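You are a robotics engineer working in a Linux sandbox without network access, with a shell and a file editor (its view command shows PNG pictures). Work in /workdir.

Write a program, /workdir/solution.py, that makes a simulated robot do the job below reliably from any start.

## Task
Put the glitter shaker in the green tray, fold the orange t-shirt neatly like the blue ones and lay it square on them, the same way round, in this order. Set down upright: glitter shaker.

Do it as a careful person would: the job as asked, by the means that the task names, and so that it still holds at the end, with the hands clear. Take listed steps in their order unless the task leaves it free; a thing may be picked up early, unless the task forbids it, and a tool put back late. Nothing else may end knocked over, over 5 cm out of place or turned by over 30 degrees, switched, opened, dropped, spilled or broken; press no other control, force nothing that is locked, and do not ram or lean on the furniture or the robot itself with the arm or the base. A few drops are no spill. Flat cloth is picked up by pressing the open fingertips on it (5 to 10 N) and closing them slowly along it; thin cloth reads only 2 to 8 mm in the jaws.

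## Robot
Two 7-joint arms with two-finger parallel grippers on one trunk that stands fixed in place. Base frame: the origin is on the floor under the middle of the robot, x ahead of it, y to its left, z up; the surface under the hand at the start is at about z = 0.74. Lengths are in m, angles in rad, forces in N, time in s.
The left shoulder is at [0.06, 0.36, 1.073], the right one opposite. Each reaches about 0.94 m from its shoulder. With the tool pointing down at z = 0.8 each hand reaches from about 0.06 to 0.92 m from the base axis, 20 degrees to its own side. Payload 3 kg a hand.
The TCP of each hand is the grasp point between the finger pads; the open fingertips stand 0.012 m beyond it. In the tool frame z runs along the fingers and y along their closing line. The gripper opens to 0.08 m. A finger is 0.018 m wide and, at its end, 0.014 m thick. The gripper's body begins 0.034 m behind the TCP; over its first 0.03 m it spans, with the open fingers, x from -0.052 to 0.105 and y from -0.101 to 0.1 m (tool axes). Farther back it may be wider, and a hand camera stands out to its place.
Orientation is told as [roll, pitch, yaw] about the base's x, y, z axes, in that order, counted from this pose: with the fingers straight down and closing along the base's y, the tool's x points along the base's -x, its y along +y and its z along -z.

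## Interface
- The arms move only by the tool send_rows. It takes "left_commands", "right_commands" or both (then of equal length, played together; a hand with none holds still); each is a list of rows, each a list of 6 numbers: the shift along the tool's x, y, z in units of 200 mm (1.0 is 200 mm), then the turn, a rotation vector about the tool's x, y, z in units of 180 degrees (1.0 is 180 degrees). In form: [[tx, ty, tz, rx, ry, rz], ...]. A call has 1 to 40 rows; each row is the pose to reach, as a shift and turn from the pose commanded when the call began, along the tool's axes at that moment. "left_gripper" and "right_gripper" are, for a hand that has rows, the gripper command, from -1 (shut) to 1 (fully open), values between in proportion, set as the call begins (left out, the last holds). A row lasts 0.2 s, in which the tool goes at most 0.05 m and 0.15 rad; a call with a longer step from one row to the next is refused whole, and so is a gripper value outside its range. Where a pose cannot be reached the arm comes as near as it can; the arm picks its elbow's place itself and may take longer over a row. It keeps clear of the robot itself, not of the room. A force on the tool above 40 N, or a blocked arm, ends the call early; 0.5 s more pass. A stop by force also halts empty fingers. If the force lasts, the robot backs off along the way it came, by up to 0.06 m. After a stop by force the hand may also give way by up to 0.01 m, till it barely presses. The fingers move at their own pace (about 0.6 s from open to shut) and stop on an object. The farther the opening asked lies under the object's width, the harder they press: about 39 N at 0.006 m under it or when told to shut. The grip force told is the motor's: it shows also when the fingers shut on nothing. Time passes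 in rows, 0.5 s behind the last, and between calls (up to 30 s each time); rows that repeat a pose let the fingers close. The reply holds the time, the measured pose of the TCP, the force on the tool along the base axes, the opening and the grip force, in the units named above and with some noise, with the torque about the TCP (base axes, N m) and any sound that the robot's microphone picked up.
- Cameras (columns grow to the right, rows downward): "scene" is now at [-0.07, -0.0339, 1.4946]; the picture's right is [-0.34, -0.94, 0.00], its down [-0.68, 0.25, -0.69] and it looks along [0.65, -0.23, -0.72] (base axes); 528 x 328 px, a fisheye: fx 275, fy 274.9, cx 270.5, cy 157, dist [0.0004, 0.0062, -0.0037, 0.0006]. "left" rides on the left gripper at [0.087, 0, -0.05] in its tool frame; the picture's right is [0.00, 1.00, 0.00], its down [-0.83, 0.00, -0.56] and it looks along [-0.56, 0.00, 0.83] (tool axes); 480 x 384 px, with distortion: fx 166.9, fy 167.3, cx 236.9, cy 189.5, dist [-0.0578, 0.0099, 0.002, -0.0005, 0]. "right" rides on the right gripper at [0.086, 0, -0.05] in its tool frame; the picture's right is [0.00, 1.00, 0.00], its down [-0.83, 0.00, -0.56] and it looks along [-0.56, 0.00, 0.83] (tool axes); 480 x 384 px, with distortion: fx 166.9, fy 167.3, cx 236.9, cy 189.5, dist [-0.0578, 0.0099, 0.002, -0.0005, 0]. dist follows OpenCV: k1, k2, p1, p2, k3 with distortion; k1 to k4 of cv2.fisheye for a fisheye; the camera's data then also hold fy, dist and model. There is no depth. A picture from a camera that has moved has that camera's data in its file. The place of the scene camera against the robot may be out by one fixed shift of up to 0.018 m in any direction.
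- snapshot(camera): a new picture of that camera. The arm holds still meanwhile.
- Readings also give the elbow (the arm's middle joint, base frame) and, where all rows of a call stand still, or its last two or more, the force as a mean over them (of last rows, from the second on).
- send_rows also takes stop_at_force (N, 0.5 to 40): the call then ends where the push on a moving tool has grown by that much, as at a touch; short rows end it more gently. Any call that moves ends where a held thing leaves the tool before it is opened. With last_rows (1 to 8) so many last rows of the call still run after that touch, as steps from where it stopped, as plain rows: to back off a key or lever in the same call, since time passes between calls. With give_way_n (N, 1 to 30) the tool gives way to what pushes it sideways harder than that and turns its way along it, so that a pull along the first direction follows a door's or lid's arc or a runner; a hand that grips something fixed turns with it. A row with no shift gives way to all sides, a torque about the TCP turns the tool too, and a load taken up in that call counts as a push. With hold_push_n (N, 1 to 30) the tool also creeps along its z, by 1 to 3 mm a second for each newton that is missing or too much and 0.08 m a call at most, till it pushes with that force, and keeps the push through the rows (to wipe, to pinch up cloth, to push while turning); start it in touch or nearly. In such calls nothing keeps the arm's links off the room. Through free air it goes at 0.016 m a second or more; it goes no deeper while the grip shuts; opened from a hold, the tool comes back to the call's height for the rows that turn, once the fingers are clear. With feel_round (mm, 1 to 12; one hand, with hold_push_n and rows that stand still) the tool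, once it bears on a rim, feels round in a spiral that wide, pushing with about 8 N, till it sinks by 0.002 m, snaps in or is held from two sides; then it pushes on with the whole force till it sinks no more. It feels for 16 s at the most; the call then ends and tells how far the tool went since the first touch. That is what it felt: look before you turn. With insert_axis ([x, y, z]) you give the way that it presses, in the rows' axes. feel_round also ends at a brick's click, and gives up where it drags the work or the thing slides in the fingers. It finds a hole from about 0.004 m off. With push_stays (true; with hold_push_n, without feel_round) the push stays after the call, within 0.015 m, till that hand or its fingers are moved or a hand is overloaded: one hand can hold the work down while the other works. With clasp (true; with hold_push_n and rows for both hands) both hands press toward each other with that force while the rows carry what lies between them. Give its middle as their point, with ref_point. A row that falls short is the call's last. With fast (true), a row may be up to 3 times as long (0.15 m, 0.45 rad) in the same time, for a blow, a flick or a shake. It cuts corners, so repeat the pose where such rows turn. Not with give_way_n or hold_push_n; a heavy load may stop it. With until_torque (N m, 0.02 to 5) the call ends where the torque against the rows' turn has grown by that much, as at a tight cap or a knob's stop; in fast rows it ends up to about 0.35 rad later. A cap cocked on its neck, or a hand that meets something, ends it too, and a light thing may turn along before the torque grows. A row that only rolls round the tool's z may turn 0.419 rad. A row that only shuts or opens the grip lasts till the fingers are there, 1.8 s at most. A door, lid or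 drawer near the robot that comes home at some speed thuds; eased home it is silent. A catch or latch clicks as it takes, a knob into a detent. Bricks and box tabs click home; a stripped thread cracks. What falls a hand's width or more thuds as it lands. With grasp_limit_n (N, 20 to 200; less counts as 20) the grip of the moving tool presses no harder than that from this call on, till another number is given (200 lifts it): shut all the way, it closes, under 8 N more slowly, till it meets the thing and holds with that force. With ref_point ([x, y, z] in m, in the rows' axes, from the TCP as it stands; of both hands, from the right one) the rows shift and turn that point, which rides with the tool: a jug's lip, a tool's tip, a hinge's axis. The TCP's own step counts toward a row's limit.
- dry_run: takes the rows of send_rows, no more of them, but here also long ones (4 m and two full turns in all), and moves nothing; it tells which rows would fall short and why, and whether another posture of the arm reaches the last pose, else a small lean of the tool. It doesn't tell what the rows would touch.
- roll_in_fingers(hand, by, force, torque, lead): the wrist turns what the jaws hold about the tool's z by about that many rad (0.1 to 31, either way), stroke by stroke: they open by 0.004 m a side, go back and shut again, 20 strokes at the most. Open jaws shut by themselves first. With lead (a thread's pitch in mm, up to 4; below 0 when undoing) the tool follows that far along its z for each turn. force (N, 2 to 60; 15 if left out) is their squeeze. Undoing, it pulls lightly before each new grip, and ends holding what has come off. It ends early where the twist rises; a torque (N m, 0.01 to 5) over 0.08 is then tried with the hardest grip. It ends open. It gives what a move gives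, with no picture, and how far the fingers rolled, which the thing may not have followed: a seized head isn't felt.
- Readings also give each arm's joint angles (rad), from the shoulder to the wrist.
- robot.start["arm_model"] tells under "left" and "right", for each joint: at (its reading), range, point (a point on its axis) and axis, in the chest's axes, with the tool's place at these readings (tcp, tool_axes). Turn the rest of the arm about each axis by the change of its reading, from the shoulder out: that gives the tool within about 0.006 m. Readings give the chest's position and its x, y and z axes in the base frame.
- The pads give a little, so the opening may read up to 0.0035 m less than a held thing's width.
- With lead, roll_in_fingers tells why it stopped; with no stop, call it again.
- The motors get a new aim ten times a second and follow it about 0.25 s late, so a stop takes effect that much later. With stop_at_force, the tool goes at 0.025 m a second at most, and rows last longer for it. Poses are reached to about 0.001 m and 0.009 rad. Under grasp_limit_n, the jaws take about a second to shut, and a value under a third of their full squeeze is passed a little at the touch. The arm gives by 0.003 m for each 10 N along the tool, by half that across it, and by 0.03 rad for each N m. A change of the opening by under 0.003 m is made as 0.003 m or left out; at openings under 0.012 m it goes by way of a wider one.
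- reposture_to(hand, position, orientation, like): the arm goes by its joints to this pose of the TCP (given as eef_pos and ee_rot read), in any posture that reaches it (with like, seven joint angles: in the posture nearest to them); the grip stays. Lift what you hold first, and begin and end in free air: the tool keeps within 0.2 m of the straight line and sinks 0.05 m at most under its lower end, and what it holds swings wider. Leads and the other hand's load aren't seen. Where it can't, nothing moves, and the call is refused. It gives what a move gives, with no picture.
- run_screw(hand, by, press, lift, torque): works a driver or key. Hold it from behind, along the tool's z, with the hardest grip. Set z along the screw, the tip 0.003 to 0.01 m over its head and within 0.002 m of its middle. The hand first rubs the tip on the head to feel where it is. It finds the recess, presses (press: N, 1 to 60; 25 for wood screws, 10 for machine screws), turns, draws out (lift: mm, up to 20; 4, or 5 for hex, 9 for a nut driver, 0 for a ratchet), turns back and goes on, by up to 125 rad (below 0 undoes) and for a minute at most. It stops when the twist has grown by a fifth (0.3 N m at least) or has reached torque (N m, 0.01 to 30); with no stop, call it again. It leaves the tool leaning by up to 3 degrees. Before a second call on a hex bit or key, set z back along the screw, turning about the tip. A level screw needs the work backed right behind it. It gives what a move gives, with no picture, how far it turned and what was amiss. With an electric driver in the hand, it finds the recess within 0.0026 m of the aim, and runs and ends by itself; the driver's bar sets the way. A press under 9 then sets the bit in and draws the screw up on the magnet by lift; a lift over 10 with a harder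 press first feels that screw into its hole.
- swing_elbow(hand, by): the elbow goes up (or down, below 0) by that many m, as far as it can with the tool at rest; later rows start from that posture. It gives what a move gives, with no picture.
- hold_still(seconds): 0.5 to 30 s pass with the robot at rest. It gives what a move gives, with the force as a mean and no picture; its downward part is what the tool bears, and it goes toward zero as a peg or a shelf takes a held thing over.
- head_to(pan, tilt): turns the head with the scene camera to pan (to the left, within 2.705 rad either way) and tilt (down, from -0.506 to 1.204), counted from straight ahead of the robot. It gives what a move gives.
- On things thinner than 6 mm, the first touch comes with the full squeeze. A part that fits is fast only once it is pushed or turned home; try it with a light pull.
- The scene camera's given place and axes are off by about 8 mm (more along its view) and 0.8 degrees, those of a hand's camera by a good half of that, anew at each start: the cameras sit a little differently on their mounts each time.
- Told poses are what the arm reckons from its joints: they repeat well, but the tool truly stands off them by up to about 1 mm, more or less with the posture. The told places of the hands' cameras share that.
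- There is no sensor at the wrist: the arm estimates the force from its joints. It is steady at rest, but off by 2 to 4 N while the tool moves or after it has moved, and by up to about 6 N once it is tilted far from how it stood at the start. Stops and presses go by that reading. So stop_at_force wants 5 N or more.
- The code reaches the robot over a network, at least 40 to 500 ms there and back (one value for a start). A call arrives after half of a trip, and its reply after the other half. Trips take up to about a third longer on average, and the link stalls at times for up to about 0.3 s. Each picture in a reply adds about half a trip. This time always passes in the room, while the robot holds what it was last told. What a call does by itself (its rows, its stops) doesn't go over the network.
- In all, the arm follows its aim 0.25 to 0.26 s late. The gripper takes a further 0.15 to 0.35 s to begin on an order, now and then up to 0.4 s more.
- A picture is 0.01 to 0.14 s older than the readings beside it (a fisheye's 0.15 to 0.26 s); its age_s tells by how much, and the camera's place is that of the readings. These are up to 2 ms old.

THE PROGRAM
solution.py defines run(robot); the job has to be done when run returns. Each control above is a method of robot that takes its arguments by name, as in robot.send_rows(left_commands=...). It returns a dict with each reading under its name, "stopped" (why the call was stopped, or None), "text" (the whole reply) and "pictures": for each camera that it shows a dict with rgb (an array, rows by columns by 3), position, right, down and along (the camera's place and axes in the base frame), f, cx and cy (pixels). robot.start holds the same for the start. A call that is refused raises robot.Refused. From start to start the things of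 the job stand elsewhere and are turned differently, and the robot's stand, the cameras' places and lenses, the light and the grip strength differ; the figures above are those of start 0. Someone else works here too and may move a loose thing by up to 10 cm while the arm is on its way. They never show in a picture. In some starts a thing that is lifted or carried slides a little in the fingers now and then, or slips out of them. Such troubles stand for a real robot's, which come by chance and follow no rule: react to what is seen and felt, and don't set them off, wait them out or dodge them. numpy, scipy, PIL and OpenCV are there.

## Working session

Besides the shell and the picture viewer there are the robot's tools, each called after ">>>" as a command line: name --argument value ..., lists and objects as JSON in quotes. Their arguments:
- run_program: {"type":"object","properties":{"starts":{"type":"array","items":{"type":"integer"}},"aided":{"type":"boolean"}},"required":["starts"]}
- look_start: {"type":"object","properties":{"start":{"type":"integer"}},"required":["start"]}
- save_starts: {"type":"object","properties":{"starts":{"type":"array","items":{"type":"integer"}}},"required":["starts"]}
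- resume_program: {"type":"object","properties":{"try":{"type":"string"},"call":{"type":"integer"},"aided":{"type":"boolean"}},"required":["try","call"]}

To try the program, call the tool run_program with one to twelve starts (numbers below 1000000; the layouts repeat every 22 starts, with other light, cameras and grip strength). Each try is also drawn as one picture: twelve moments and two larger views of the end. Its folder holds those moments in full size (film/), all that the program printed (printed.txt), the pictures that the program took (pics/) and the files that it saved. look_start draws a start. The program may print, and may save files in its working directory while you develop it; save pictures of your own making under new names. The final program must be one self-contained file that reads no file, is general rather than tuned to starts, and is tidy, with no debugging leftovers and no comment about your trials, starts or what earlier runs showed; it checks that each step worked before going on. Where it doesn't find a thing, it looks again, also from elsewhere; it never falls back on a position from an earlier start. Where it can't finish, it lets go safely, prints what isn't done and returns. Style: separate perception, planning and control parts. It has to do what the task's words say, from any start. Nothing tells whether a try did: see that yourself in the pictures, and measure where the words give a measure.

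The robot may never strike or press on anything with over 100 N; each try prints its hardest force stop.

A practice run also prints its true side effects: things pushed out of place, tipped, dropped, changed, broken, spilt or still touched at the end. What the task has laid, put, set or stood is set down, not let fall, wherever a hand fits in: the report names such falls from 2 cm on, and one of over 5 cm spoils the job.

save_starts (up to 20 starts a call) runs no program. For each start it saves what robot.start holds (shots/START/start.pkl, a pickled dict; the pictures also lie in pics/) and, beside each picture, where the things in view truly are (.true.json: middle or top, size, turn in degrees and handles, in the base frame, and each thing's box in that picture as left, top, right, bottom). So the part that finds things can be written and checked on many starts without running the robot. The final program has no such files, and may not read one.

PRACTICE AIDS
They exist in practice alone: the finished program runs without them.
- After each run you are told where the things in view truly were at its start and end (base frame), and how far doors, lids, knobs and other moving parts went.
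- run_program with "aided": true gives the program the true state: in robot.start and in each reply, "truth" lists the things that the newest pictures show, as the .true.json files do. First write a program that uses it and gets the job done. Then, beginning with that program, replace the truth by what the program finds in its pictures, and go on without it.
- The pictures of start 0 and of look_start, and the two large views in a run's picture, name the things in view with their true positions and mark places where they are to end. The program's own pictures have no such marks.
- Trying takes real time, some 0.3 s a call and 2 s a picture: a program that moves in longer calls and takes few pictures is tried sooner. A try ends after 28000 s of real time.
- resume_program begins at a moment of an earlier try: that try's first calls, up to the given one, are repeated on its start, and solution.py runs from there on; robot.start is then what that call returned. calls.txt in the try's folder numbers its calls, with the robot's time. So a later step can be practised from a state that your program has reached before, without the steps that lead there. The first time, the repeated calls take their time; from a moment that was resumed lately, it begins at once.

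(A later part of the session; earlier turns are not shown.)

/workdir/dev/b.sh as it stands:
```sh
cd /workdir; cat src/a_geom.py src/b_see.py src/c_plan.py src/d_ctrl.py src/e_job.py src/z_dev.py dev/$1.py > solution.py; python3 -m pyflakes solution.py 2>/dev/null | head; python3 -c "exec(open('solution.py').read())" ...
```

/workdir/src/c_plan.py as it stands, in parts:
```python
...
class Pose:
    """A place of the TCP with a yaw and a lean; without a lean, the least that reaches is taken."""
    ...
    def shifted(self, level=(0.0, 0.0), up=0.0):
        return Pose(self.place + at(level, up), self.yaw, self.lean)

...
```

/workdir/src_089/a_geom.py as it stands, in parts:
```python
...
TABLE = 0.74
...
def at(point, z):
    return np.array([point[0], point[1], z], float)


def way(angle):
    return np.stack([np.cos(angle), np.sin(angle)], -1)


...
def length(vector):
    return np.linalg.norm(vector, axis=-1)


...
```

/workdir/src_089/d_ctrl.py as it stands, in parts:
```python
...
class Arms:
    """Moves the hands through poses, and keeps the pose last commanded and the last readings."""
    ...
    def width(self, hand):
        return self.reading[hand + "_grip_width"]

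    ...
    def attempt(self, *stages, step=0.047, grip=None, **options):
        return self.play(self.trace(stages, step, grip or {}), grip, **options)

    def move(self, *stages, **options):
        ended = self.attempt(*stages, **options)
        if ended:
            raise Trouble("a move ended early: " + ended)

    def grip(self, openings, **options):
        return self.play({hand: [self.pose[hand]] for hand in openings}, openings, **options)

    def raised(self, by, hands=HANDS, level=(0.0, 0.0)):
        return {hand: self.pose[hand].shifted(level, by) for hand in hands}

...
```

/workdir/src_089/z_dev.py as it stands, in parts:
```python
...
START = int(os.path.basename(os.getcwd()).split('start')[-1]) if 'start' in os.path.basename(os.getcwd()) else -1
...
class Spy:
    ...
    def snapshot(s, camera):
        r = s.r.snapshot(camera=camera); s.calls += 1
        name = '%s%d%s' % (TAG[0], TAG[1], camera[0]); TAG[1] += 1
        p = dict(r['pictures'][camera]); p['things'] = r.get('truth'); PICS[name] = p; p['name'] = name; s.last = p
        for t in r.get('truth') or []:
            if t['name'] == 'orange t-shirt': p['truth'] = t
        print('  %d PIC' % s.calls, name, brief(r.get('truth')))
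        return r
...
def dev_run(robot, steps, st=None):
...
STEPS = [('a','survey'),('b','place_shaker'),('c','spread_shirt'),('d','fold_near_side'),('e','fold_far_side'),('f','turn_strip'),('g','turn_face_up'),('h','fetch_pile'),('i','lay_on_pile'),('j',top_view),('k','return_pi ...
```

View /workdir/runs/092_start14/film.png

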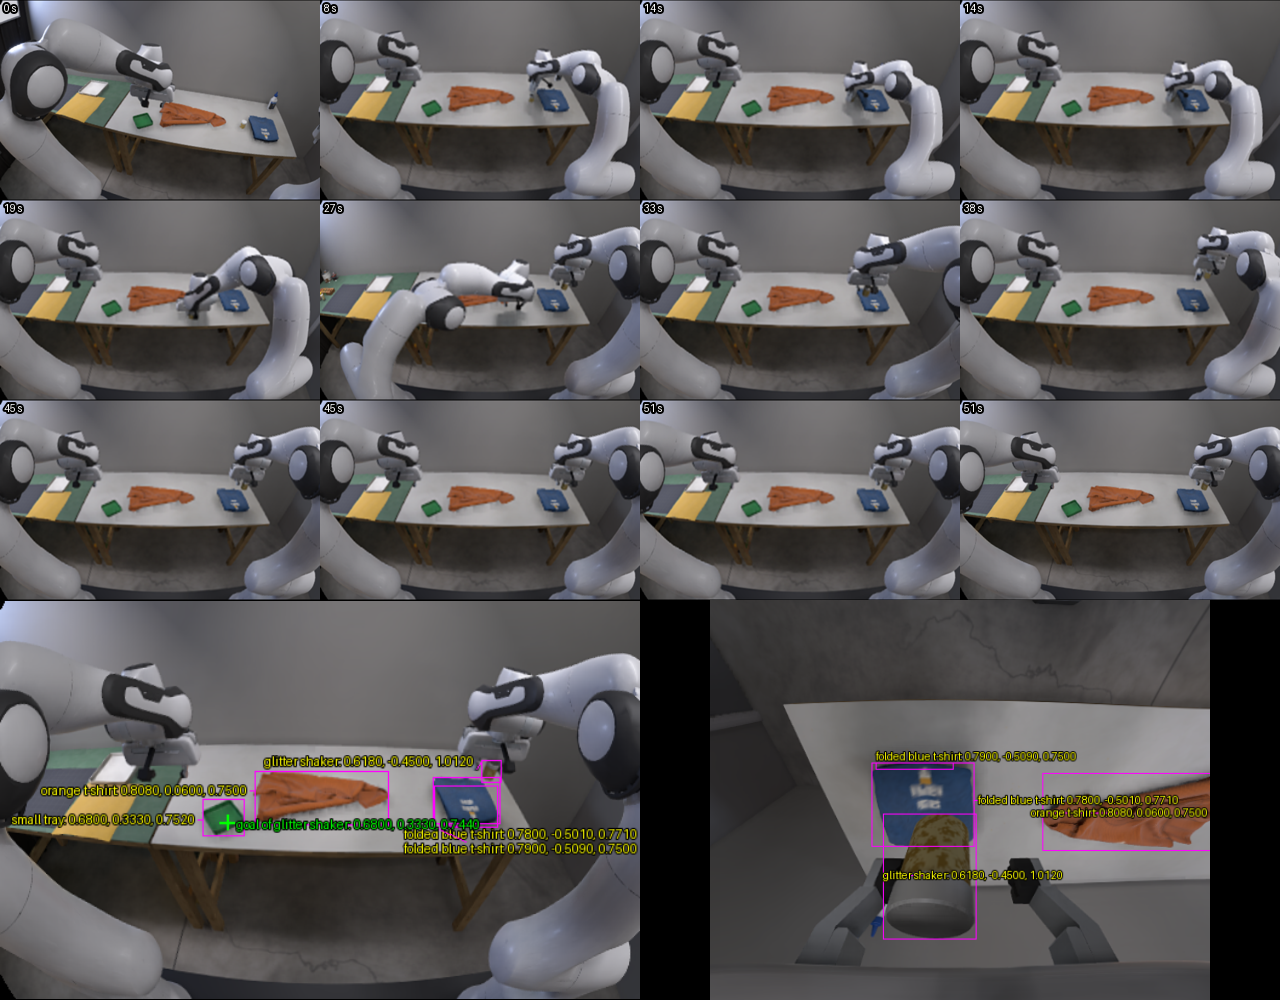

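```bash
cd /workdir && sed -n '/== b/,/== c/p' runs/088_start237/log.txt | sed 's/| shirt.*//' | cut -c1-130 | sed -n 17,32p; sed -n 8,18p runs/092_start14/calls.txt; cat > dev/t30.py <<'E'
MODE = 'plain'
def run(robot):
    robot.start.setdefault('pictures', {})
    spy = Spy(robot); arms = Arms(spy); h = 'right'
    def look(tag):
        r = robot.snapshot(camera=h)
        print(tag, 'tcp', r[h + '_eef_pos'], 'w', r[h + '_grip_width'], 'F', r[h + '_contact_force'], [(t['centre'], t['tilt'], t['foot_top_z']) for t in r['truth'] if 'glitter' in t['name']])
    spy.send_rows = robot.send_rows
    look('held')
    arms.grip({h: 0.058}, grasp_limit_n=200); look('open')
    arms.move(arms.raised(0.006, [h]), step=0.01); look('up 6')
    arms.move(arms.raised(-0.010, [h]), step=0.005); look('down 4')
    arms.move(arms.raised(-0.004, [h]), step=0.005); look('down 8')
    arms.grip({h: 0.075}); look('wider')
    arms.move(arms.raised(0.02, [h]), step=0.01); look('up 12')
    arms.move(arms.raised(0.04, [h]), step=0.01); look('up 52')
E
bash dev/b.sh t30
```

```text
  19 t29 n2 l[0.6283, -0.1815, 0.8115] F[-1.0, 0.7, 0.2] w0.0801
  20 t31 n10 l[0.6277, -0.1811, 0.7655] F[0.4, -1.7, 0.8] w0.0801
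  21 t34 n1 l[0.6276, -0.1811, 0.7655] F[0.5, -1.5, 0.7] w0.0351
  22 t38 n15 l[0.6494, 0.3526, 0.8046] F[1.1, 0.5, 0.6] w0.0351
  23 t40 n11 l[0.6495, 0.3518, 0.7784] F[0.0, -2.9, 2.0] w0.0351
  >> stopped in row 9 (left hand): the force on the tool changed by as much as was asked; the commanded pose now lies on the row's
  24 t42 n4 l[0.6488, 0.3526, 0.9281] F[-1.7, -1.4, -1.1] w0.0348
  25 PIC b3l glitter [0.648, 0.353, 0.92] -11.0 0 
  26 t43 n4 l[0.651, 0.3527, 0.8053] F[-2.3, -2.5, 0.3] w0.0348
  27 t46 n11 l[0.6506, 0.3523, 0.7784] F[0.1, -1.5, 1.7] w0.0348
  >> stopped in row 9 (left hand): the force on the tool changed by as much as was asked; the commanded pose now lies on the row's
  28 t47 n1 l[0.6505, 0.3522, 0.7784] F[0.2, -1.6, 1.6] w0.0579
  29 t48 n5 l[0.6507, 0.353, 0.8882] F[-1.6, -1.4, 0.1] w0.0579
  30 t50 n3 l[0.5882, 0.3519, 0.9689] F[-1.4, -3.3, 0.3] w0.0798
  31 PIC b4l glitter [0.65, 0.353, 0.77] -11.0 0 
  32 PIC b5l glitter [0.65, 0.353, 0.77] -11.0 0 
8 7.6 s snapshot
9 8.7 s send_rows
10 11.3 s send_rows
11 13.6 s send_rows
12 16.6 s send_rows
13 18.9 s send_rows
14 20.1 s send_rows
15 21.7 s send_rows
16 23.6 s send_rows
17 27.2 s send_rows
18 27.3 s snapshot
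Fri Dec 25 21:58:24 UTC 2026
```

>>> resume_program --try "092_start14" --call 13 --aided true

```text
start 14: the program crashed; ended at 19 s after 1 calls; force stops 0; side effects: hs glitter is still touched; picture: runs/093_start14/film.png
truly, at the start (base frame, m): glitter shaker middle [0.788, -0.342, 0.766], turned 146.0 degrees; green tray top [0.68, 0.333, 0.744], turned -52.0 degrees; orange t-shirt middle [0.808, 0.06, 0.75], its own corners (two of the hem, then the upper outer ends) [[0.74, 0.151, 0.767], [0.721, 0.109, 0.742], [0.797, 0.245, 0.758], [0.795, -0.212, 0.741]], the middle of its top edge [0.783, -0.021, 0.772], 42% lying open; small tray middle [0.68, 0.333, 0.752], turned -52.0 degrees; folded blue t-shirt middle [0.78, -0.501, 0.771], turned -89.0 degrees
truly, at the end (base frame, m): glitter shaker middle [0.627, -0.18, 0.766], turned 87.0 degrees; green tray top [0.68, 0.333, 0.744], turned -52.0 degrees; orange t-shirt middle [0.808, 0.06, 0.75], its own corners (two of the hem, then the upper outer ends) [[0.74, 0.151, 0.767], [0.721, 0.109, 0.742], [0.797, 0.245, 0.758], [0.795, -0.212, 0.741]], the middle of its top edge [0.783, -0.021, 0.772], 42% lying open; small tray middle [0.68, 0.333, 0.752], turned -52.0 degrees; folded blue t-shirt middle [0.78, -0.501, 0.771], turned -89.0 degrees; folded blue t-shirt middle [0.79, -0.509, 0.75], turned -92.0 degrees
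Traceback (most recent call last):
  File "solution.py", line 1420, in run
    look('held')
    ~~~~^^^^^^^^
  File "solution.py", line 1418, in look
    print(tag, 'tcp', r[h + '_eef_pos'], 'w', r[h + '_grip_width'], 'F', r[h + '_contact_force'], [(t['centre'], t['tilt'], t['foot_top_z']) for t in r['truth'] if 'glitter' in t['name']])
                      ~^^^^^^^^^^^^^^^^
KeyError: 'right_eef_pos'
```

```bash
cd /workdir && sed -i "s/print(tag, 'tcp', r\[h + '_eef_pos'\], 'w', r\[h + '_grip_width'\], 'F', r\[h + '_contact_force'\],/a = arms.reading; print(tag, 'tcp', a[h + '_eef_pos'], 'w', a[h + '_grip_width'], 'F', a[h + '_contact_force'],/" dev/t30.py && bash dev/b.sh t30
```

```text
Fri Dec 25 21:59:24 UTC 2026
```

>>> resume_program --try "092_start14" --call 13 --aided true

```text
start 14: the program ran to its end; ended at 28 s after 15 calls; force stops 0; side effects: hs glitter is still touched; picture: runs/094_start14/film.png
truly, at the start (base frame, m): glitter shaker middle [0.788, -0.342, 0.766], turned 146.0 degrees; green tray top [0.68, 0.333, 0.744], turned -52.0 degrees; orange t-shirt middle [0.808, 0.06, 0.75], its own corners (two of the hem, then the upper outer ends) [[0.74, 0.151, 0.767], [0.721, 0.109, 0.742], [0.797, 0.245, 0.758], [0.795, -0.212, 0.741]], the middle of its top edge [0.783, -0.021, 0.772], 42% lying open; small tray middle [0.68, 0.333, 0.752], turned -52.0 degrees; folded blue t-shirt middle [0.78, -0.501, 0.771], turned -89.0 degrees
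truly, at the end (base frame, m): glitter shaker middle [0.627, -0.199, 0.819], turned 87.0 degrees; green tray top [0.68, 0.333, 0.744], turned -52.0 degrees; orange t-shirt middle [0.808, 0.06, 0.75], its own corners (two of the hem, then the upper outer ends) [[0.74, 0.151, 0.767], [0.721, 0.109, 0.742], [0.797, 0.245, 0.758], [0.795, -0.212, 0.741]], the middle of its top edge [0.783, -0.021, 0.772], 42% lying open; small tray middle [0.68, 0.333, 0.752], turned -52.0 degrees; folded blue t-shirt middle [0.78, -0.501, 0.771], turned -89.0 degrees; folded blue t-shirt middle [0.79, -0.509, 0.75], turned -92.0 degrees
held tcp [0.6296, -0.18, 0.7743] w 0.0353 F [0.1, -2.1, -0.6] [([0.627, -0.18, 0.766], 1, [0.74, 0.793])]
open tcp [0.6296, -0.18, 0.7743] w 0.0583 F [0.3, -2.3, -1.0] [([0.627, -0.191, 0.767], 3, [0.74, 0.794])]
up 6 tcp [0.6295, -0.1801, 0.7799] w 0.0583 F [0.7, -1.0, -1.4] [([0.627, -0.191, 0.773], 3, [0.746, 0.8])]
down 4 tcp [0.6302, -0.1802, 0.7741] w 0.0586 F [-1.1, -0.4, 6.4] [([0.627, -0.191, 0.767], 3, [0.739, 0.794])]
down 8 tcp [0.6312, -0.1805, 0.7737] w 0.0587 F [-3.1, -2.3, 15.1] [([0.628, -0.191, 0.767], 4, [0.739, 0.794])]
wider tcp [0.6311, -0.1803, 0.7736] w 0.0754 F [-0.9, -0.1, 0.0] [([0.628, -0.199, 0.768], 6, [0.74, 0.796])]
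up 12 tcp [0.6298, -0.1798, 0.7864] w 0.0754 F [-0.1, -1.9, -1.7] [([0.627, -0.199, 0.779], 3, [0.752, 0.806])]
up 52 tcp [0.6296, -0.1796, 0.8266] w 0.0754 F [-0.3, -0.8, -2.1] [([0.627, -0.199, 0.819], 3, [0.792, 0.846])]
```

```bash
cd /workdir && cat > dev/t30.py <<'E'
def run(robot):
    robot.start.setdefault('pictures', {})
    arms = Arms(robot); h = 'right'
    def look(tag):
        r = robot.snapshot(camera=h); a = arms.reading
        print(tag, 'tcp', a[h + '_eef_pos'], 'w', a[h + '_grip_width'], 'F', a[h + '_contact_force'], [(t['centre'], t['tilt'], t['yaw']) for t in r['truth'] if 'glitter' in t['name']])
    p0 = arms.pose[h]
    def probe(tag):
        arms.grip({h: 0.05}, grasp_limit_n=200); look(tag + ' 50')
        arms.grip({h: 0.062}); look(tag + ' 62')
    print(p0.yaw, p0.lean)
    probe('first')
    arms.grip({h: 0.0}, grasp_limit_n=200); look('shut hard'); probe('after shut')
    for d in (0.012, 0.016):
        print(arms.attempt({h: p0.shifted(up=-d)}, step=0.004)); look('down %s' % d)
    arms.attempt({h: p0}); probe('after down')
    arms.attempt({h: p0.shifted(up=-0.006)}, step=0.004)
    for a in (0.6, -0.6, 0.0):
        arms.attempt({h: Pose(p0.place - [0, 0, 0.006], p0.yaw + a, p0.lean)}); look('twist %s' % a)
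    arms.attempt({h: p0}); probe('after twist')
    arms.move({'left': Pose([0.50, -0.05, 0.85], -1.0, [0.4, -0.4])}); robot.snapshot(camera='left')
E
bash dev/b.sh t30
```

```text
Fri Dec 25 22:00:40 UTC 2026
```

>>> resume_program --try "092_start14" --call 13 --aided true

```text
start 14: the program ran to its end; ended at 44 s after 33 calls; force stops 0; side effects: none; picture: runs/095_start14/film.png
truly, at the start (base frame, m): glitter shaker middle [0.788, -0.342, 0.766], turned 146.0 degrees; green tray top [0.68, 0.333, 0.744], turned -52.0 degrees; orange t-shirt middle [0.808, 0.06, 0.75], its own corners (two of the hem, then the upper outer ends) [[0.74, 0.151, 0.767], [0.721, 0.109, 0.742], [0.797, 0.245, 0.758], [0.795, -0.212, 0.741]], the middle of its top edge [0.783, -0.021, 0.772], 42% lying open; small tray middle [0.68, 0.333, 0.752], turned -52.0 degrees; folded blue t-shirt middle [0.78, -0.501, 0.771], turned -89.0 degrees
truly, at the end (base frame, m): glitter shaker middle [0.62, -0.173, 0.766], turned 114.0 degrees; green tray top [0.68, 0.333, 0.744], turned -52.0 degrees; orange t-shirt middle [0.808, 0.06, 0.75], its own corners (two of the hem, then the upper outer ends) [[0.74, 0.151, 0.767], [0.721, 0.109, 0.742], [0.797, 0.245, 0.758], [0.795, -0.212, 0.741]], the middle of its top edge [0.783, -0.021, 0.772], 42% lying open; folded blue t-shirt middle [0.78, -0.501, 0.771], turned -89.0 degrees; folded blue t-shirt middle [0.79, -0.509, 0.75], turned -92.0 degrees; small tray middle [0.68, 0.333, 0.752], turned -52.0 degrees
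-0.0040000000000000036 [-1.99998400e-03  7.99997867e-06]
first 50 tcp [0.6296, -0.18, 0.7743] w 0.0503 F [0.4, -2.5, -1.1] [([0.627, -0.187, 0.767], 3, 87.0)]
first 62 tcp [0.6296, -0.18, 0.7742] w 0.0623 F [0.4, -2.1, -0.9] [([0.627, -0.193, 0.767], 3, 87.0)]
shut hard tcp [0.6296, -0.18, 0.7742] w 0.0353 F [0.2, -2.2, -0.8] [([0.627, -0.18, 0.767], 2, 87.0)]
after shut 50 tcp [0.6296, -0.18, 0.7741] w 0.0503 F [0.2, -2.2, -1.0] [([0.627, -0.187, 0.767], 5, 87.0)]
after shut 62 tcp [0.6296, -0.18, 0.7741] w 0.0623 F [0.3, -2.2, -0.8] [([0.627, -0.193, 0.767], 5, 87.0)]
None
down 0.012 tcp [0.6328, -0.1805, 0.7729] w 0.063 F [-1.7, -5.4, 19.8] [([0.63, -0.193, 0.768], 9, 86.0)]
None
down 0.016 tcp [0.6332, -0.1823, 0.7721] w 0.0635 F [-3.6, -8.3, 25.5] [([0.63, -0.194, 0.769], 12, 86.0)]
after down 50 tcp [0.6298, -0.1797, 0.7743] w 0.0503 F [0.3, -1.1, -1.0] [([0.627, -0.187, 0.767], 4, 87.0)]
after down 62 tcp [0.6297, -0.1798, 0.7742] w 0.0623 F [0.5, -1.0, -1.0] [([0.627, -0.192, 0.767], 4, 87.0)]
twist 0.6 tcp [0.6299, -0.1805, 0.7683] w 0.0623 F [0.2, -1.6, -1.4] [([0.62, -0.172, 0.766], 0, 114.0)]
twist -0.6 tcp [0.6303, -0.1802, 0.7685] w 0.0623 F [-0.1, -2.8, -2.6] [([0.62, -0.172, 0.766], 0, 114.0)]
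twist 0.0 tcp [0.6294, -0.1795, 0.7682] w 0.0623 F [1.4, -0.7, -2.5] [([0.62, -0.172, 0.766], 0, 114.0)]
after twist 50 tcp [0.63, -0.1799, 0.7744] w 0.0503 F [0.4, -1.8, -1.5] [([0.62, -0.173, 0.766], 0, 114.0)]
after twist 62 tcp [0.63, -0.1799, 0.7744] w 0.0623 F [0.5, -1.9, -1.4] [([0.62, -0.173, 0.766], 0, 114.0)]
```

```bash
cd /workdir && ls runs/037_start1; sed -n '/== b/,/== c/p' runs/037_start1/log.txt | sed 's/| shirt.*//' | cut -c1-130 | head -24; grep -n "grasp_limit" runs/037_start1/*.py src_044/*.py | head; cat > dev/t31.py <<'E'
def trial(job):
    arms, robot = job.arms, job.arms.robot
    def where():
        r = robot.r.snapshot(camera='right'); t = [t for t in r['truth'] if 'glitter' in t['name']][0]
        return np.array(t['centre']), t['tilt']
    c, _ = where(); h = 'right'; rng = np.random.default_rng(START); out = []
    arms.move({h: Pose(at(c, 0.86), 0.0)})
    for k in range(12):
        c, tilt = where(); z = [0.030, 0.034, 0.038, 0.042][k % 4]; yaw = rng.uniform(-0.5, 0.5)
        p = Pose(at(c + rng.normal(0, 0.001, 3), TABLE + z), yaw)
        arms.move({h: p.shifted(up=0.035)}, {h: p}, step=0.02, grip={h: 0.06})
        arms.grip({h: 0.0}, grasp_limit_n=25); w = arms.width(h)
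        arms.move({h: p.shifted(up=0.04)}, {h: p.shifted(up=0.004)}, {h: p, 'step': 0.004})
        c0, t0 = where()
        arms.grip({h: 0.06}, grasp_limit_n=200)
        c1, t1 = where(); moved = length((c1 - c0)[:2])
        out.append('%d:%.1f%s' % (z * 1000, w * 1000, ' STUCK' if moved > 0.006 else ''))
        if moved > 0.006: break
        arms.move({h: p.shifted(up=0.04)})
    print(' '.join(out), file=_out)
def run(robot):
    dev_run(robot, [STEPS[0], ('t', trial)])
E
bash dev/b.sh t31
```

```text
calls.txt
film
film.png
log.txt
pics
pics.pkl
printed.txt
solution.py
states.pkl
== b call 4 real 5
  5 PIC b0r glitter [0.626, -0.147, 0.766] 40.0 0 
  6 t6 n1 r[0.62, -0.4394, 1.0205] F[0.3, 1.0, -0.9] w0.08
  7 PIC b1l glitter [0.626, -0.147, 0.766] 40.0 0 
  8 t9 n14 l[0.6216, -0.1464, 0.8498] F[0.2, 0.2, 1.2] w0.08
  9 PIC b2l glitter [0.626, -0.147, 0.766] 40.0 0 
  10 t11 n5 l[0.6268, -0.1481, 0.774] F[-0.2, 1.1, 0.9] w0.08
  11 t14 n1 l[0.6266, -0.1479, 0.7735] F[0.0, 1.4, 0.7] w0.035
  12 t18 n15 l[0.6909, 0.4554, 0.8392] F[0.0, -0.1, 0.5] w0.035
  13 t19 n2 l[0.6909, 0.4565, 0.808] F[-0.5, 1.0, -0.2] w0.035
  14 t22 n9 l[0.6918, 0.4561, 0.7775] F[0.2, 0.5, 1.6] w0.035
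  >> stopped in row 9 (left hand): the force on the tool changed by as much as was asked; the commanded pose now lies on the row's
  15 t23 n1 l[0.6906, 0.4565, 0.7777] F[0.2, 0.4, 1.8] w0.0579
  16 t25 n5 l[0.6912, 0.4567, 0.887] F[0.0, 0.5, -0.1] w0.0579
  17 t26 n3 l[0.6285, 0.457, 0.9694] F[-0.3, 1.2, 0.7] w0.08
  18 PIC b3l glitter [0.691, 0.458, 0.77] 12.0 0 
  19 PIC b4l glitter [0.691, 0.458, 0.77] 12.0 0 
== c call 19 real 28
runs/037_start1/solution.py:666:            self.arms.grip({hand: 0.0}, grasp_limit_n=25)
runs/037_start1/solution.py:669:        self.arms.grip({hand: OPEN}, grasp_limit_n=200)
runs/037_start1/solution.py:692:        self.arms.grip({hand: 0.058}, grasp_limit_n=200)
src_044/e_job.py:50:            self.arms.grip({hand: 0.0}, grasp_limit_n=25)
src_044/e_job.py:53:        self.arms.grip({hand: OPEN}, grasp_limit_n=200)
src_044/e_job.py:76:        self.arms.grip({hand: 0.058}, grasp_limit_n=200)
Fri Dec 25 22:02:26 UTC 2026
```

>>> run_program --starts '[14,237,0,3,13,19]' --aided true

```text
start 14: the program ran to its end; ended at 93 s after 102 calls; force stops 0; side effects: none; picture: runs/096_start14/film.png
truly, at the start (base frame, m): glitter shaker middle [0.788, -0.342, 0.766], turned 146.0 degrees; green tray top [0.68, 0.333, 0.744], turned -52.0 degrees; orange t-shirt middle [0.808, 0.06, 0.75], its own corners (two of the hem, then the upper outer ends) [[0.74, 0.151, 0.767], [0.721, 0.109, 0.742], [0.797, 0.245, 0.758], [0.795, -0.212, 0.741]], the middle of its top edge [0.783, -0.021, 0.772], 42% lying open; small tray middle [0.68, 0.333, 0.752], turned -52.0 degrees; folded blue t-shirt middle [0.78, -0.501, 0.771], turned -89.0 degrees
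truly, at the end (base frame, m): glitter shaker middle [0.79, -0.342, 0.766], turned 145.0 degrees; green tray top [0.68, 0.333, 0.744], turned -52.0 degrees; orange t-shirt middle [0.808, 0.06, 0.75], its own corners (two of the hem, then the upper outer ends) [[0.74, 0.151, 0.767], [0.721, 0.109, 0.742], [0.797, 0.245, 0.758], [0.795, -0.212, 0.741]], the middle of its top edge [0.783, -0.021, 0.772], 42% lying open; folded blue t-shirt middle [0.78, -0.501, 0.771], turned -89.0 degrees; folded blue t-shirt middle [0.79, -0.509, 0.75], turned -92.0 degrees; small tray middle [0.68, 0.333, 0.752], turned -52.0 degrees; glue bottle middle [1.06, -0.65, 0.827], turned -75.0 degrees
30:35.0 34:35.4 38:36.6 42:37.3 30:35.4 34:34.9 38:37.2 42:37.0 30:35.3 34:35.3 38:37.0 42:37.3
DONE

start 237: the program ran to its end; ended at 96 s after 102 calls; force stops 0; side effects: none; picture: runs/096_start237/film.png
truly, at the start (base frame, m): glitter shaker middle [0.695, -0.235, 0.766], turned 15.0 degrees; green tray top [0.652, 0.351, 0.744], turned -92.0 degrees; orange t-shirt middle [0.754, 0.089, 0.75], its own corners (two of the hem, then the upper outer ends) [[0.694, 0.186, 0.767], [0.672, 0.146, 0.742], [0.761, 0.274, 0.758], [0.714, -0.18, 0.741]], the middle of its top edge [0.72, 0.01, 0.772], 42% lying open; small tray middle [0.652, 0.351, 0.752], turned -92.0 degrees; folded blue t-shirt middle [0.757, -0.425, 0.771], turned -104.0 degrees; folded blue t-shirt middle [0.764, -0.438, 0.75], turned -106.0 degrees
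truly, at the end (base frame, m): glitter shaker middle [0.696, -0.233, 0.766], turned 14.0 degrees; green tray top [0.652, 0.351, 0.744], turned -92.0 degrees; orange t-shirt middle [0.754, 0.089, 0.75], its own corners (two of the hem, then the upper outer ends) [[0.694, 0.186, 0.767], [0.672, 0.146, 0.742], [0.761, 0.274, 0.758], [0.714, -0.18, 0.741]], the middle of its top edge [0.72, 0.01, 0.772], 42% lying open; folded blue t-shirt middle [0.757, -0.425, 0.771], turned -104.0 degrees; folded blue t-shirt middle [0.764, -0.438, 0.75], turned -106.0 degrees; small tray middle [0.652, 0.351, 0.752], turned -92.0 degrees
30:35.1 34:35.4 38:37.2 42:37.2 30:35.4 34:35.1 38:37.2 42:37.2 30:35.4 34:35.4 38:36.9 42:37.2
DONE

start 0: the program ran to its end; ended at 7 s after 8 calls; force stops 1, the hardest at 40 N; side effects: hs glitter is still touched; picture: runs/096_start0/film.png
truly, at the start (base frame, m): glitter shaker middle [0.706, -0.282, 0.766], turned 119.0 degrees; green tray top [0.74, 0.353, 0.744], turned -93.0 degrees; orange t-shirt middle [0.704, 0.06, 0.75], its own corners (two of the hem, then the upper outer ends) [[0.644, 0.157, 0.767], [0.622, 0.117, 0.742], [0.71, 0.245, 0.758], [0.664, -0.209, 0.741]], the middle of its top edge [0.67, -0.019, 0.772], 42% lying open; small tray middle [0.74, 0.353, 0.752], turned -93.0 degrees
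truly, at the end (base frame, m): glitter shaker middle [0.728, -0.347, 0.766], turned 122.0 degrees; green tray top [0.74, 0.353, 0.744], turned -93.0 degrees; orange t-shirt middle [0.704, 0.06, 0.75], its own corners (two of the hem, then the upper outer ends) [[0.644, 0.157, 0.767], [0.622, 0.117, 0.742], [0.71, 0.245, 0.758], [0.664, -0.209, 0.741]], the middle of its top edge [0.67, -0.019, 0.772], 42% lying open; folded blue t-shirt middle [0.719, -0.49, 0.771], turned -92.0 degrees; folded blue t-shirt middle [0.728, -0.501, 0.75], turned -95.0 degrees; small tray middle [0.74, 0.353, 0.752], turned -93.0 degrees
FAIL t Trouble('a move ended early: stopped in row 6 (right hand): the force on the tool passed its limit at 40 N (the readings are from after the stop); the co

start 3: the program ran to its end; ended at 48 s after 53 calls; force stops 0; side effects: hs glitter is still touched; picture: runs/096_start3/film.png
truly, at the start (base frame, m): glitter shaker middle [0.651, -0.239, 0.766], turned -115.0 degrees; green tray top [0.706, 0.353, 0.744], turned -100.0 degrees; orange t-shirt middle [0.744, 0.058, 0.75], its own corners (two of the hem, then the upper outer ends) [[0.685, 0.155, 0.767], [0.662, 0.115, 0.742], [0.752, 0.243, 0.758], [0.703, -0.211, 0.741]], the middle of its top edge [0.71, -0.021, 0.772], 42% lying open; small tray middle [0.706, 0.353, 0.752], turned -100.0 degrees; folded blue t-shirt middle [0.81, -0.46, 0.771], turned -93.0 degrees
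truly, at the end (base frame, m): glitter shaker middle [0.645, -0.249, 0.767], turned -114.0 degrees; green tray top [0.706, 0.353, 0.744], turned -100.0 degrees; orange t-shirt middle [0.744, 0.058, 0.75], its own corners (two of the hem, then the upper outer ends) [[0.685, 0.155, 0.767], [0.662, 0.115, 0.742], [0.752, 0.243, 0.758], [0.703, -0.211, 0.741]], the middle of its top edge [0.71, -0.021, 0.772], 42% lying open; folded blue t-shirt middle [0.81, -0.46, 0.771], turned -93.0 degrees; folded blue t-shirt middle [0.819, -0.471, 0.75], turned -95.0 degrees; small tray middle [0.706, 0.353, 0.752], turned -100.0 degrees
30:35.5 34:35.5 38:37.1 42:37.4 30:34.7 34:36.3 STUCK
DONE

start 13: the program ran to its end; ended at 103 s after 102 calls; force stops 0; side effects: none; picture: runs/096_start13/film.png
truly, at the start (base frame, m): glitter shaker middle [0.63, -0.32, 0.766], turned 38.0 degrees; green tray top [0.758, 0.342, 0.744], turned -78.0 degrees; orange t-shirt middle [0.726, 0.051, 0.75], its own corners (two of the hem, then the upper outer ends) [[0.66, 0.143, 0.767], [0.64, 0.102, 0.742], [0.72, 0.236, 0.758], [0.704, -0.221, 0.741]], the middle of its top edge [0.698, -0.03, 0.772], 42% lying open; small tray middle [0.758, 0.342, 0.752], turned -78.0 degrees; folded blue t-shirt middle [0.748, -0.5, 0.771], turned -102.0 degrees; folded blue t-shirt middle [0.756, -0.514, 0.75], turned -105.0 degrees
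truly, at the end (base frame, m): glitter shaker middle [0.632, -0.315, 0.766], turned 36.0 degrees; green tray top [0.758, 0.342, 0.744], turned -78.0 degrees; orange t-shirt middle [0.726, 0.051, 0.75], its own corners (two of the hem, then the upper outer ends) [[0.66, 0.143, 0.767], [0.64, 0.102, 0.742], [0.72, 0.236, 0.758], [0.704, -0.221, 0.741]], the middle of its top edge [0.698, -0.03, 0.772], 42% lying open; folded blue t-shirt middle [0.748, -0.5, 0.771], turned -102.0 degrees; folded blue t-shirt middle [0.756, -0.514, 0.75], turned -105.0 degrees; small tray middle [0.758, 0.342, 0.752], turned -78.0 degrees
30:35.2 34:35.2 38:36.6 42:37.4 30:35.2 34:35.2 38:37.0 42:37.0 30:35.2 34:35.2 38:37.0 42:37.0
DONE

start 19: the program ran to its end; ended at 18 s after 21 calls; force stops 0; side effects: hs glitter is still touched; picture: runs/096_start19/film.png
truly, at the start (base frame, m): glitter shaker middle [0.66, -0.283, 0.766], turned 158.0 degrees; green tray top [0.773, 0.348, 0.744], turned -77.0 degrees; orange t-shirt middle [0.781, 0.059, 0.75], its own corners (two of the hem, then the upper outer ends) [[0.717, 0.152, 0.767], [0.696, 0.111, 0.742], [0.779, 0.243, 0.758], [0.755, -0.212, 0.741]], the middle of its top edge [0.752, -0.022, 0.772], 42% lying open; small tray middle [0.773, 0.348, 0.752], turned -77.0 degrees; folded blue t-shirt middle [0.737, -0.477, 0.771], turned -113.0 degrees; folded blue t-shirt middle [0.743, -0.485, 0.75], turned -115.0 degrees
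truly, at the end (base frame, m): glitter shaker middle [0.658, -0.293, 0.767], turned 158.0 degrees; green tray top [0.773, 0.348, 0.744], turned -77.0 degrees; orange t-shirt middle [0.781, 0.059, 0.75], its own corners (two of the hem, then the upper outer ends) [[0.717, 0.152, 0.767], [0.696, 0.111, 0.742], [0.779, 0.243, 0.758], [0.755, -0.212, 0.741]], the middle of its top edge [0.752, -0.022, 0.772], 42% lying open; folded blue t-shirt middle [0.737, -0.477, 0.771], turned -113.0 degrees; folded blue t-shirt middle [0.743, -0.485, 0.75], turned -115.0 degrees; small tray middle [0.773, 0.348, 0.752], turned -77.0 degrees
30:35.4 34:34.6 STUCK
DONE
```

```bash
cd /workdir && cat > dev/t31.py <<'E'
def trial(job):
    arms, robot = job.arms, job.arms.robot
    def where():
        r = robot.r.snapshot(camera='right'); t = [t for t in r['truth'] if 'glitter' in t['name']][0]
        return np.array(t['centre']), t['tilt']
    h = 'right'; rng = np.random.default_rng(START); out = []
    for _ in range(3):
        c, _ = where(); arms.move({h: Pose(at(c, 0.86), 0.0)}, {h: Pose(at(c, 0.81), 0.0)}); arms.move({h: Pose(at(c, 0.86), 0.0)})
    for k in range(24):
        c, tilt = where(); z = [0.0385, 0.040, 0.042, 0.0465, 0.049, 0.056][k % 6]; yaw = rng.uniform(-0.3, 0.3); lean = [0.0, 0.2, 0.45, 0.0][k // 6]
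        p = Pose(at(c + rng.normal(0, 0.0012, 3), TABLE + z), yaw, lean * way(yaw))
        arms.move({h: p.shifted(up=0.035)}, {h: p}, step=0.02, grip={h: 0.06})
        arms.grip({h: 0.0}, grasp_limit_n=25); w = arms.width(h)
        arms.move({h: p.shifted(up=0.02)}, {h: p.shifted((0.0, -0.04), 0.02)}, {h: p.shifted(up=0.02)}, {h: p.shifted(up=0.01)})
        arms.attempt({h: p.shifted(up=-0.004)}, step=0.004, stop_at_force=5); dz = arms.pose[h].place[2] - p.place[2]
        c0, t0 = where()
        arms.grip({h: 0.06}, grasp_limit_n=200)
        c1, t1 = where(); moved = length((c1 - c0)[:2])
        out.append('%d:%.1f%s%s%s' % (z * 1000, w * 1000, ' STUCK' if moved > 0.006 else '', ' t%d' % t0 if t0 > 1 else '', ' dz%d' % (dz * 1000) if abs(dz) > 0.003 else ''))
        if moved > 0.006: break
        arms.move({h: p.shifted(up=0.04)})
    print(' '.join(out), file=_out)
def run(robot):
    dev_run(robot, [STEPS[0], ('t', trial)])
E
bash dev/b.sh t31
```

```text
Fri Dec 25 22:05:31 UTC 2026
```

>>> run_program --starts '[14,237,12,3,13,19]' --aided true

```text
start 14: the program ran to its end; ended at 162 s after 170 calls; force stops 0; side effects: none; picture: runs/097_start14/film.png
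truly, at the start (base frame, m): glitter shaker middle [0.788, -0.342, 0.766], turned 146.0 degrees; green tray top [0.68, 0.333, 0.744], turned -52.0 degrees; orange t-shirt middle [0.808, 0.06, 0.75], its own corners (two of the hem, then the upper outer ends) [[0.74, 0.151, 0.767], [0.721, 0.109, 0.742], [0.797, 0.245, 0.758], [0.795, -0.212, 0.741]], the middle of its top edge [0.783, -0.021, 0.772], 42% lying open; small tray middle [0.68, 0.333, 0.752], turned -52.0 degrees; folded blue t-shirt middle [0.78, -0.501, 0.771], turned -89.0 degrees
truly, at the end (base frame, m): glitter shaker middle [0.782, -0.339, 0.766], turned 143.0 degrees; green tray top [0.68, 0.333, 0.744], turned -52.0 degrees; orange t-shirt middle [0.808, 0.06, 0.75], its own corners (two of the hem, then the upper outer ends) [[0.74, 0.151, 0.767], [0.721, 0.109, 0.742], [0.797, 0.245, 0.758], [0.795, -0.212, 0.741]], the middle of its top edge [0.783, -0.021, 0.772], 42% lying open; folded blue t-shirt middle [0.78, -0.501, 0.771], turned -89.0 degrees; folded blue t-shirt middle [0.79, -0.509, 0.75], turned -92.0 degrees; small tray middle [0.68, 0.333, 0.752], turned -52.0 degrees; glue bottle middle [1.06, -0.65, 0.827], turned -75.0 degrees
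FAIL t Trouble('a move ended early: stopped in row 4 (right hand): the held thing left the tool; the commanded pose is now the measured one')

start 237: the program ran to its end; ended at 231 s after 229 calls; force stops 0; side effects: none; picture: runs/097_start237/film.png
truly, at the start (base frame, m): glitter shaker middle [0.695, -0.235, 0.766], turned 15.0 degrees; green tray top [0.652, 0.351, 0.744], turned -92.0 degrees; orange t-shirt middle [0.754, 0.089, 0.75], its own corners (two of the hem, then the upper outer ends) [[0.694, 0.186, 0.767], [0.672, 0.146, 0.742], [0.761, 0.274, 0.758], [0.714, -0.18, 0.741]], the middle of its top edge [0.72, 0.01, 0.772], 42% lying open; small tray middle [0.652, 0.351, 0.752], turned -92.0 degrees; folded blue t-shirt middle [0.757, -0.425, 0.771], turned -104.0 degrees; folded blue t-shirt middle [0.764, -0.438, 0.75], turned -106.0 degrees
truly, at the end (base frame, m): glitter shaker middle [0.698, -0.225, 0.766], turned 22.0 degrees; green tray top [0.652, 0.351, 0.744], turned -92.0 degrees; orange t-shirt middle [0.754, 0.089, 0.75], its own corners (two of the hem, then the upper outer ends) [[0.694, 0.186, 0.767], [0.672, 0.146, 0.742], [0.761, 0.274, 0.758], [0.714, -0.18, 0.741]], the middle of its top edge [0.72, 0.01, 0.772], 42% lying open; folded blue t-shirt middle [0.757, -0.425, 0.771], turned -104.0 degrees; folded blue t-shirt middle [0.764, -0.438, 0.75], turned -106.0 degrees; small tray middle [0.652, 0.351, 0.752], turned -92.0 degrees
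38:36.9 40:37.2 42:37.2 46:36.9 49:36.9 56:36.9 38:36.9 40:37.2 42:37.2 46:36.9 dz10 49:37.2 56:36.9 38:36.6 40:37.2 42:36.9 46:37.2 49:37.2 56:36.6 38:36.9 40:37.2 42:36.9 46:37.2 49:36.9 56:36.9
DONE

start 12: the program ran to its end; ended at 303 s after 229 calls; force stops 0; side effects: none; picture: runs/097_start12/film.png
truly, at the start (base frame, m): glitter shaker middle [0.647, -0.236, 0.766], turned -32.0 degrees; green tray top [0.719, 0.327, 0.744], turned -82.0 degrees; orange t-shirt middle [0.766, 0.045, 0.75], its own corners (two of the hem, then the upper outer ends) [[0.702, 0.139, 0.767], [0.681, 0.098, 0.742], [0.765, 0.229, 0.758], [0.737, -0.226, 0.741]], the middle of its top edge [0.736, -0.036, 0.772], 42% lying open; small tray middle [0.719, 0.327, 0.752], turned -82.0 degrees; folded blue t-shirt middle [0.769, -0.462, 0.771], turned -97.0 degrees; folded blue t-shirt middle [0.778, -0.477, 0.75], turned -99.0 degrees
truly, at the end (base frame, m): glitter shaker middle [0.652, -0.237, 0.766], turned -26.0 degrees; green tray top [0.719, 0.327, 0.744], turned -82.0 degrees; orange t-shirt middle [0.766, 0.045, 0.75], its own corners (two of the hem, then the upper outer ends) [[0.702, 0.139, 0.767], [0.681, 0.098, 0.742], [0.765, 0.229, 0.758], [0.737, -0.226, 0.741]], the middle of its top edge [0.736, -0.036, 0.772], 42% lying open; folded blue t-shirt middle [0.769, -0.462, 0.771], turned -97.0 degrees; folded blue t-shirt middle [0.778, -0.477, 0.75], turned -99.0 degrees; small tray middle [0.719, 0.327, 0.752], turned -82.0 degrees
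38:37.2 40:37.2 42:37.4 46:37.0 49:36.7 56:36.7 38:37.0 40:37.2 42:37.2 46:37.0 49:37.0 56:37.0 38:36.7 40:37.4 42:37.4 46:37.2 49:36.7 56:37.0 38:37.2 40:37.0 42:37.2 dz15 46:36.7 49:36.7 56:36.7
DONE

start 3: the program ran to its end; ended at 221 s after 229 calls; force stops 0; side effects: none; picture: runs/097_start3/film.png
truly, at the start (base frame, m): glitter shaker middle [0.651, -0.239, 0.766], turned -115.0 degrees; green tray top [0.706, 0.353, 0.744], turned -100.0 degrees; orange t-shirt middle [0.744, 0.058, 0.75], its own corners (two of the hem, then the upper outer ends) [[0.685, 0.155, 0.767], [0.662, 0.115, 0.742], [0.752, 0.243, 0.758], [0.703, -0.211, 0.741]], the middle of its top edge [0.71, -0.021, 0.772], 42% lying open; small tray middle [0.706, 0.353, 0.752], turned -100.0 degrees; folded blue t-shirt middle [0.81, -0.46, 0.771], turned -93.0 degrees
truly, at the end (base frame, m): glitter shaker middle [0.654, -0.235, 0.766], turned -116.0 degrees; green tray top [0.706, 0.353, 0.744], turned -100.0 degrees; orange t-shirt middle [0.744, 0.058, 0.75], its own corners (two of the hem, then the upper outer ends) [[0.685, 0.155, 0.767], [0.662, 0.115, 0.742], [0.752, 0.243, 0.758], [0.703, -0.211, 0.741]], the middle of its top edge [0.71, -0.021, 0.772], 42% lying open; folded blue t-shirt middle [0.81, -0.46, 0.771], turned -93.0 degrees; folded blue t-shirt middle [0.819, -0.471, 0.75], turned -95.0 degrees; small tray middle [0.706, 0.353, 0.752], turned -100.0 degrees
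38:36.7 40:36.7 42:36.7 46:37.1 49:37.1 56:36.7 38:37.1 40:37.1 42:37.1 46:36.7 49:36.7 56:36.7 38:37.1 40:37.1 42:37.1 46:36.7 49:36.7 56:36.7 38:36.7 40:36.7 42:37.1 46:36.7 49:36.7 56:36.7
DONE

start 13: the program ran to its end; ended at 64 s after 62 calls; force stops 0; side effects: none; picture: runs/097_start13/film.png
truly, at the start (base frame, m): glitter shaker middle [0.63, -0.32, 0.766], turned 38.0 degrees; green tray top [0.758, 0.342, 0.744], turned -78.0 degrees; orange t-shirt middle [0.726, 0.051, 0.75], its own corners (two of the hem, then the upper outer ends) [[0.66, 0.143, 0.767], [0.64, 0.102, 0.742], [0.72, 0.236, 0.758], [0.704, -0.221, 0.741]], the middle of its top edge [0.698, -0.03, 0.772], 42% lying open; small tray middle [0.758, 0.342, 0.752], turned -78.0 degrees; folded blue t-shirt middle [0.748, -0.5, 0.771], turned -102.0 degrees; folded blue t-shirt middle [0.756, -0.514, 0.75], turned -105.0 degrees
truly, at the end (base frame, m): glitter shaker middle [0.63, -0.346, 0.766], turned 41.0 degrees; green tray top [0.758, 0.342, 0.744], turned -78.0 degrees; orange t-shirt middle [0.726, 0.051, 0.75], its own corners (two of the hem, then the upper outer ends) [[0.66, 0.143, 0.767], [0.64, 0.102, 0.742], [0.72, 0.236, 0.758], [0.704, -0.221, 0.741]], the middle of its top edge [0.698, -0.03, 0.772], 42% lying open; folded blue t-shirt middle [0.748, -0.5, 0.771], turned -102.0 degrees; folded blue t-shirt middle [0.756, -0.514, 0.75], turned -105.0 degrees; small tray middle [0.758, 0.342, 0.752], turned -78.0 degrees
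FAIL t Trouble('a move ended early: stopped in row 4 (right hand): the held thing left the tool; the commanded pose is now the measured one')

start 19: the program ran to its end; ended at 216 s after 229 calls; force stops 0; side effects: none; picture: runs/097_start19/film.png
truly, at the start (base frame, m): glitter shaker middle [0.66, -0.283, 0.766], turned 158.0 degrees; green tray top [0.773, 0.348, 0.744], turned -77.0 degrees; orange t-shirt middle [0.781, 0.059, 0.75], its own corners (two of the hem, then the upper outer ends) [[0.717, 0.152, 0.767], [0.696, 0.111, 0.742], [0.779, 0.243, 0.758], [0.755, -0.212, 0.741]], the middle of its top edge [0.752, -0.022, 0.772], 42% lying open; small tray middle [0.773, 0.348, 0.752], turned -77.0 degrees; folded blue t-shirt middle [0.737, -0.477, 0.771], turned -113.0 degrees; folded blue t-shirt middle [0.743, -0.485, 0.75], turned -115.0 degrees
truly, at the end (base frame, m): glitter shaker middle [0.664, -0.276, 0.766], turned 157.0 degrees; green tray top [0.773, 0.348, 0.744], turned -77.0 degrees; orange t-shirt middle [0.781, 0.059, 0.75], its own corners (two of the hem, then the upper outer ends) [[0.717, 0.152, 0.767], [0.696, 0.111, 0.742], [0.779, 0.243, 0.758], [0.755, -0.212, 0.741]], the middle of its top edge [0.752, -0.022, 0.772], 42% lying open; folded blue t-shirt middle [0.737, -0.477, 0.771], turned -113.0 degrees; folded blue t-shirt middle [0.743, -0.485, 0.75], turned -115.0 degrees; small tray middle [0.773, 0.348, 0.752], turned -77.0 degrees
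38:37.2 40:36.9 42:36.9 46:36.9 49:36.9 56:36.7 38:36.9 40:36.9 42:36.9 46:37.2 49:36.9 56:36.9 38:36.9 40:37.2 42:36.9 46:36.9 49:36.9 56:36.7 38:36.9 40:37.2 42:36.9 46:36.9 49:36.9 56:36.7
DONE
```

```bash
cd /workdir && python3 dev/corn.py 092 -v; python3 dev/stick.py 092 2>&1 | tail -14
```

```text
092_0     -121  -117    94   -96   118   114   110  -110   124    11  -132   125   101  -104   110  -110   114  -113    78
092_15    -106  -112    92   -95   124   106    88  -111   114   -13  -122   119    93  -101    97  -115    96  -115    79
092_2     -112  -122    95   -85   120   104   100  -116   124    -7  -128   123    95   -99    99  -113   102  -117    75
092_21    -115  -113    92   -91   121   125   104   -95   129     7  -121   128    98   -97    99  -106   103  -109    78
092_233   -119  -107    86   -97    99   112   102   -83   106    11  -124   123    91  -101    96   -98   101  -100    84
092_238   -112  -128    98   -82   107    94   109   -99   112    -1  -133   115    97   -95   104  -104   107  -107    83
092_239   -106  -100   102  -103   128   110    99   -95   119     0  -126   126    98  -101    96  -105   103  -107    84
092_3     -117  -111    97   -96   108   106   102   -99   114     2  -133   118    98   -98   101   -99   106  -102    82
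092_4     -123  -115    93   -86   109   101   101  -104   112    13  -130   121   101   -96   107   -99   112  -107    81
092_8     -106  -117    95   -98   123   107   102  -105   117     0  -123   125   100   -99   103  -106   107  -113    80
092        fuL   fuR   fvL   fvR   suL   suR   svL   svR    nu    nv    u0    u1   foL   foR   miL   miR   shL   shR   top
mean      -114  -114    94   -93   116   108   102  -102   117     2  -127   122    97   -99   101  -106   105  -109    80
std          6     7     4     6     9     8     6     9     7     8     5     4     3     3     5     6     5     5     3
min       -123  -128    86  -103    99    94    88  -116   106   -13  -133   115    91  -104    96  -115    96  -117    75
max       -106  -100   102   -82   128   125   110   -83   129    13  -121   128   101   -95   110   -98   114  -100    84
092_0     long 259 wide 215 (max 230)  stick L  8 R  8 
/workdir/runs/092_start14 none
092_15    long 241 wide 207 (max 212)  stick L  3 R  2 
092_2     long 244 wide 208 (max 223)  stick L 10 R  5 
092_21    long 248 wide 206 (max 212)  stick L  4 R  2 
092_233   long 248 wide 191 (max 203)  stick L  5 R  7 
/workdir/runs/092_start237 none
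092_238   long 248 wide 205 (max 214)  stick L  6 R  2 
092_239   long 250 wide 200 (max 209)  stick L  5 R  3 
092_3     long 249 wide 198 (max 210)  stick L  7 R  5 
092_4     long 249 wide 200 (max 218)  stick L  6 R 12 
092_8     long 245 wide 208 (max 221)  stick L  9 R  4 
mean [203.9 215.4 248.2   6.5   5. ]
```

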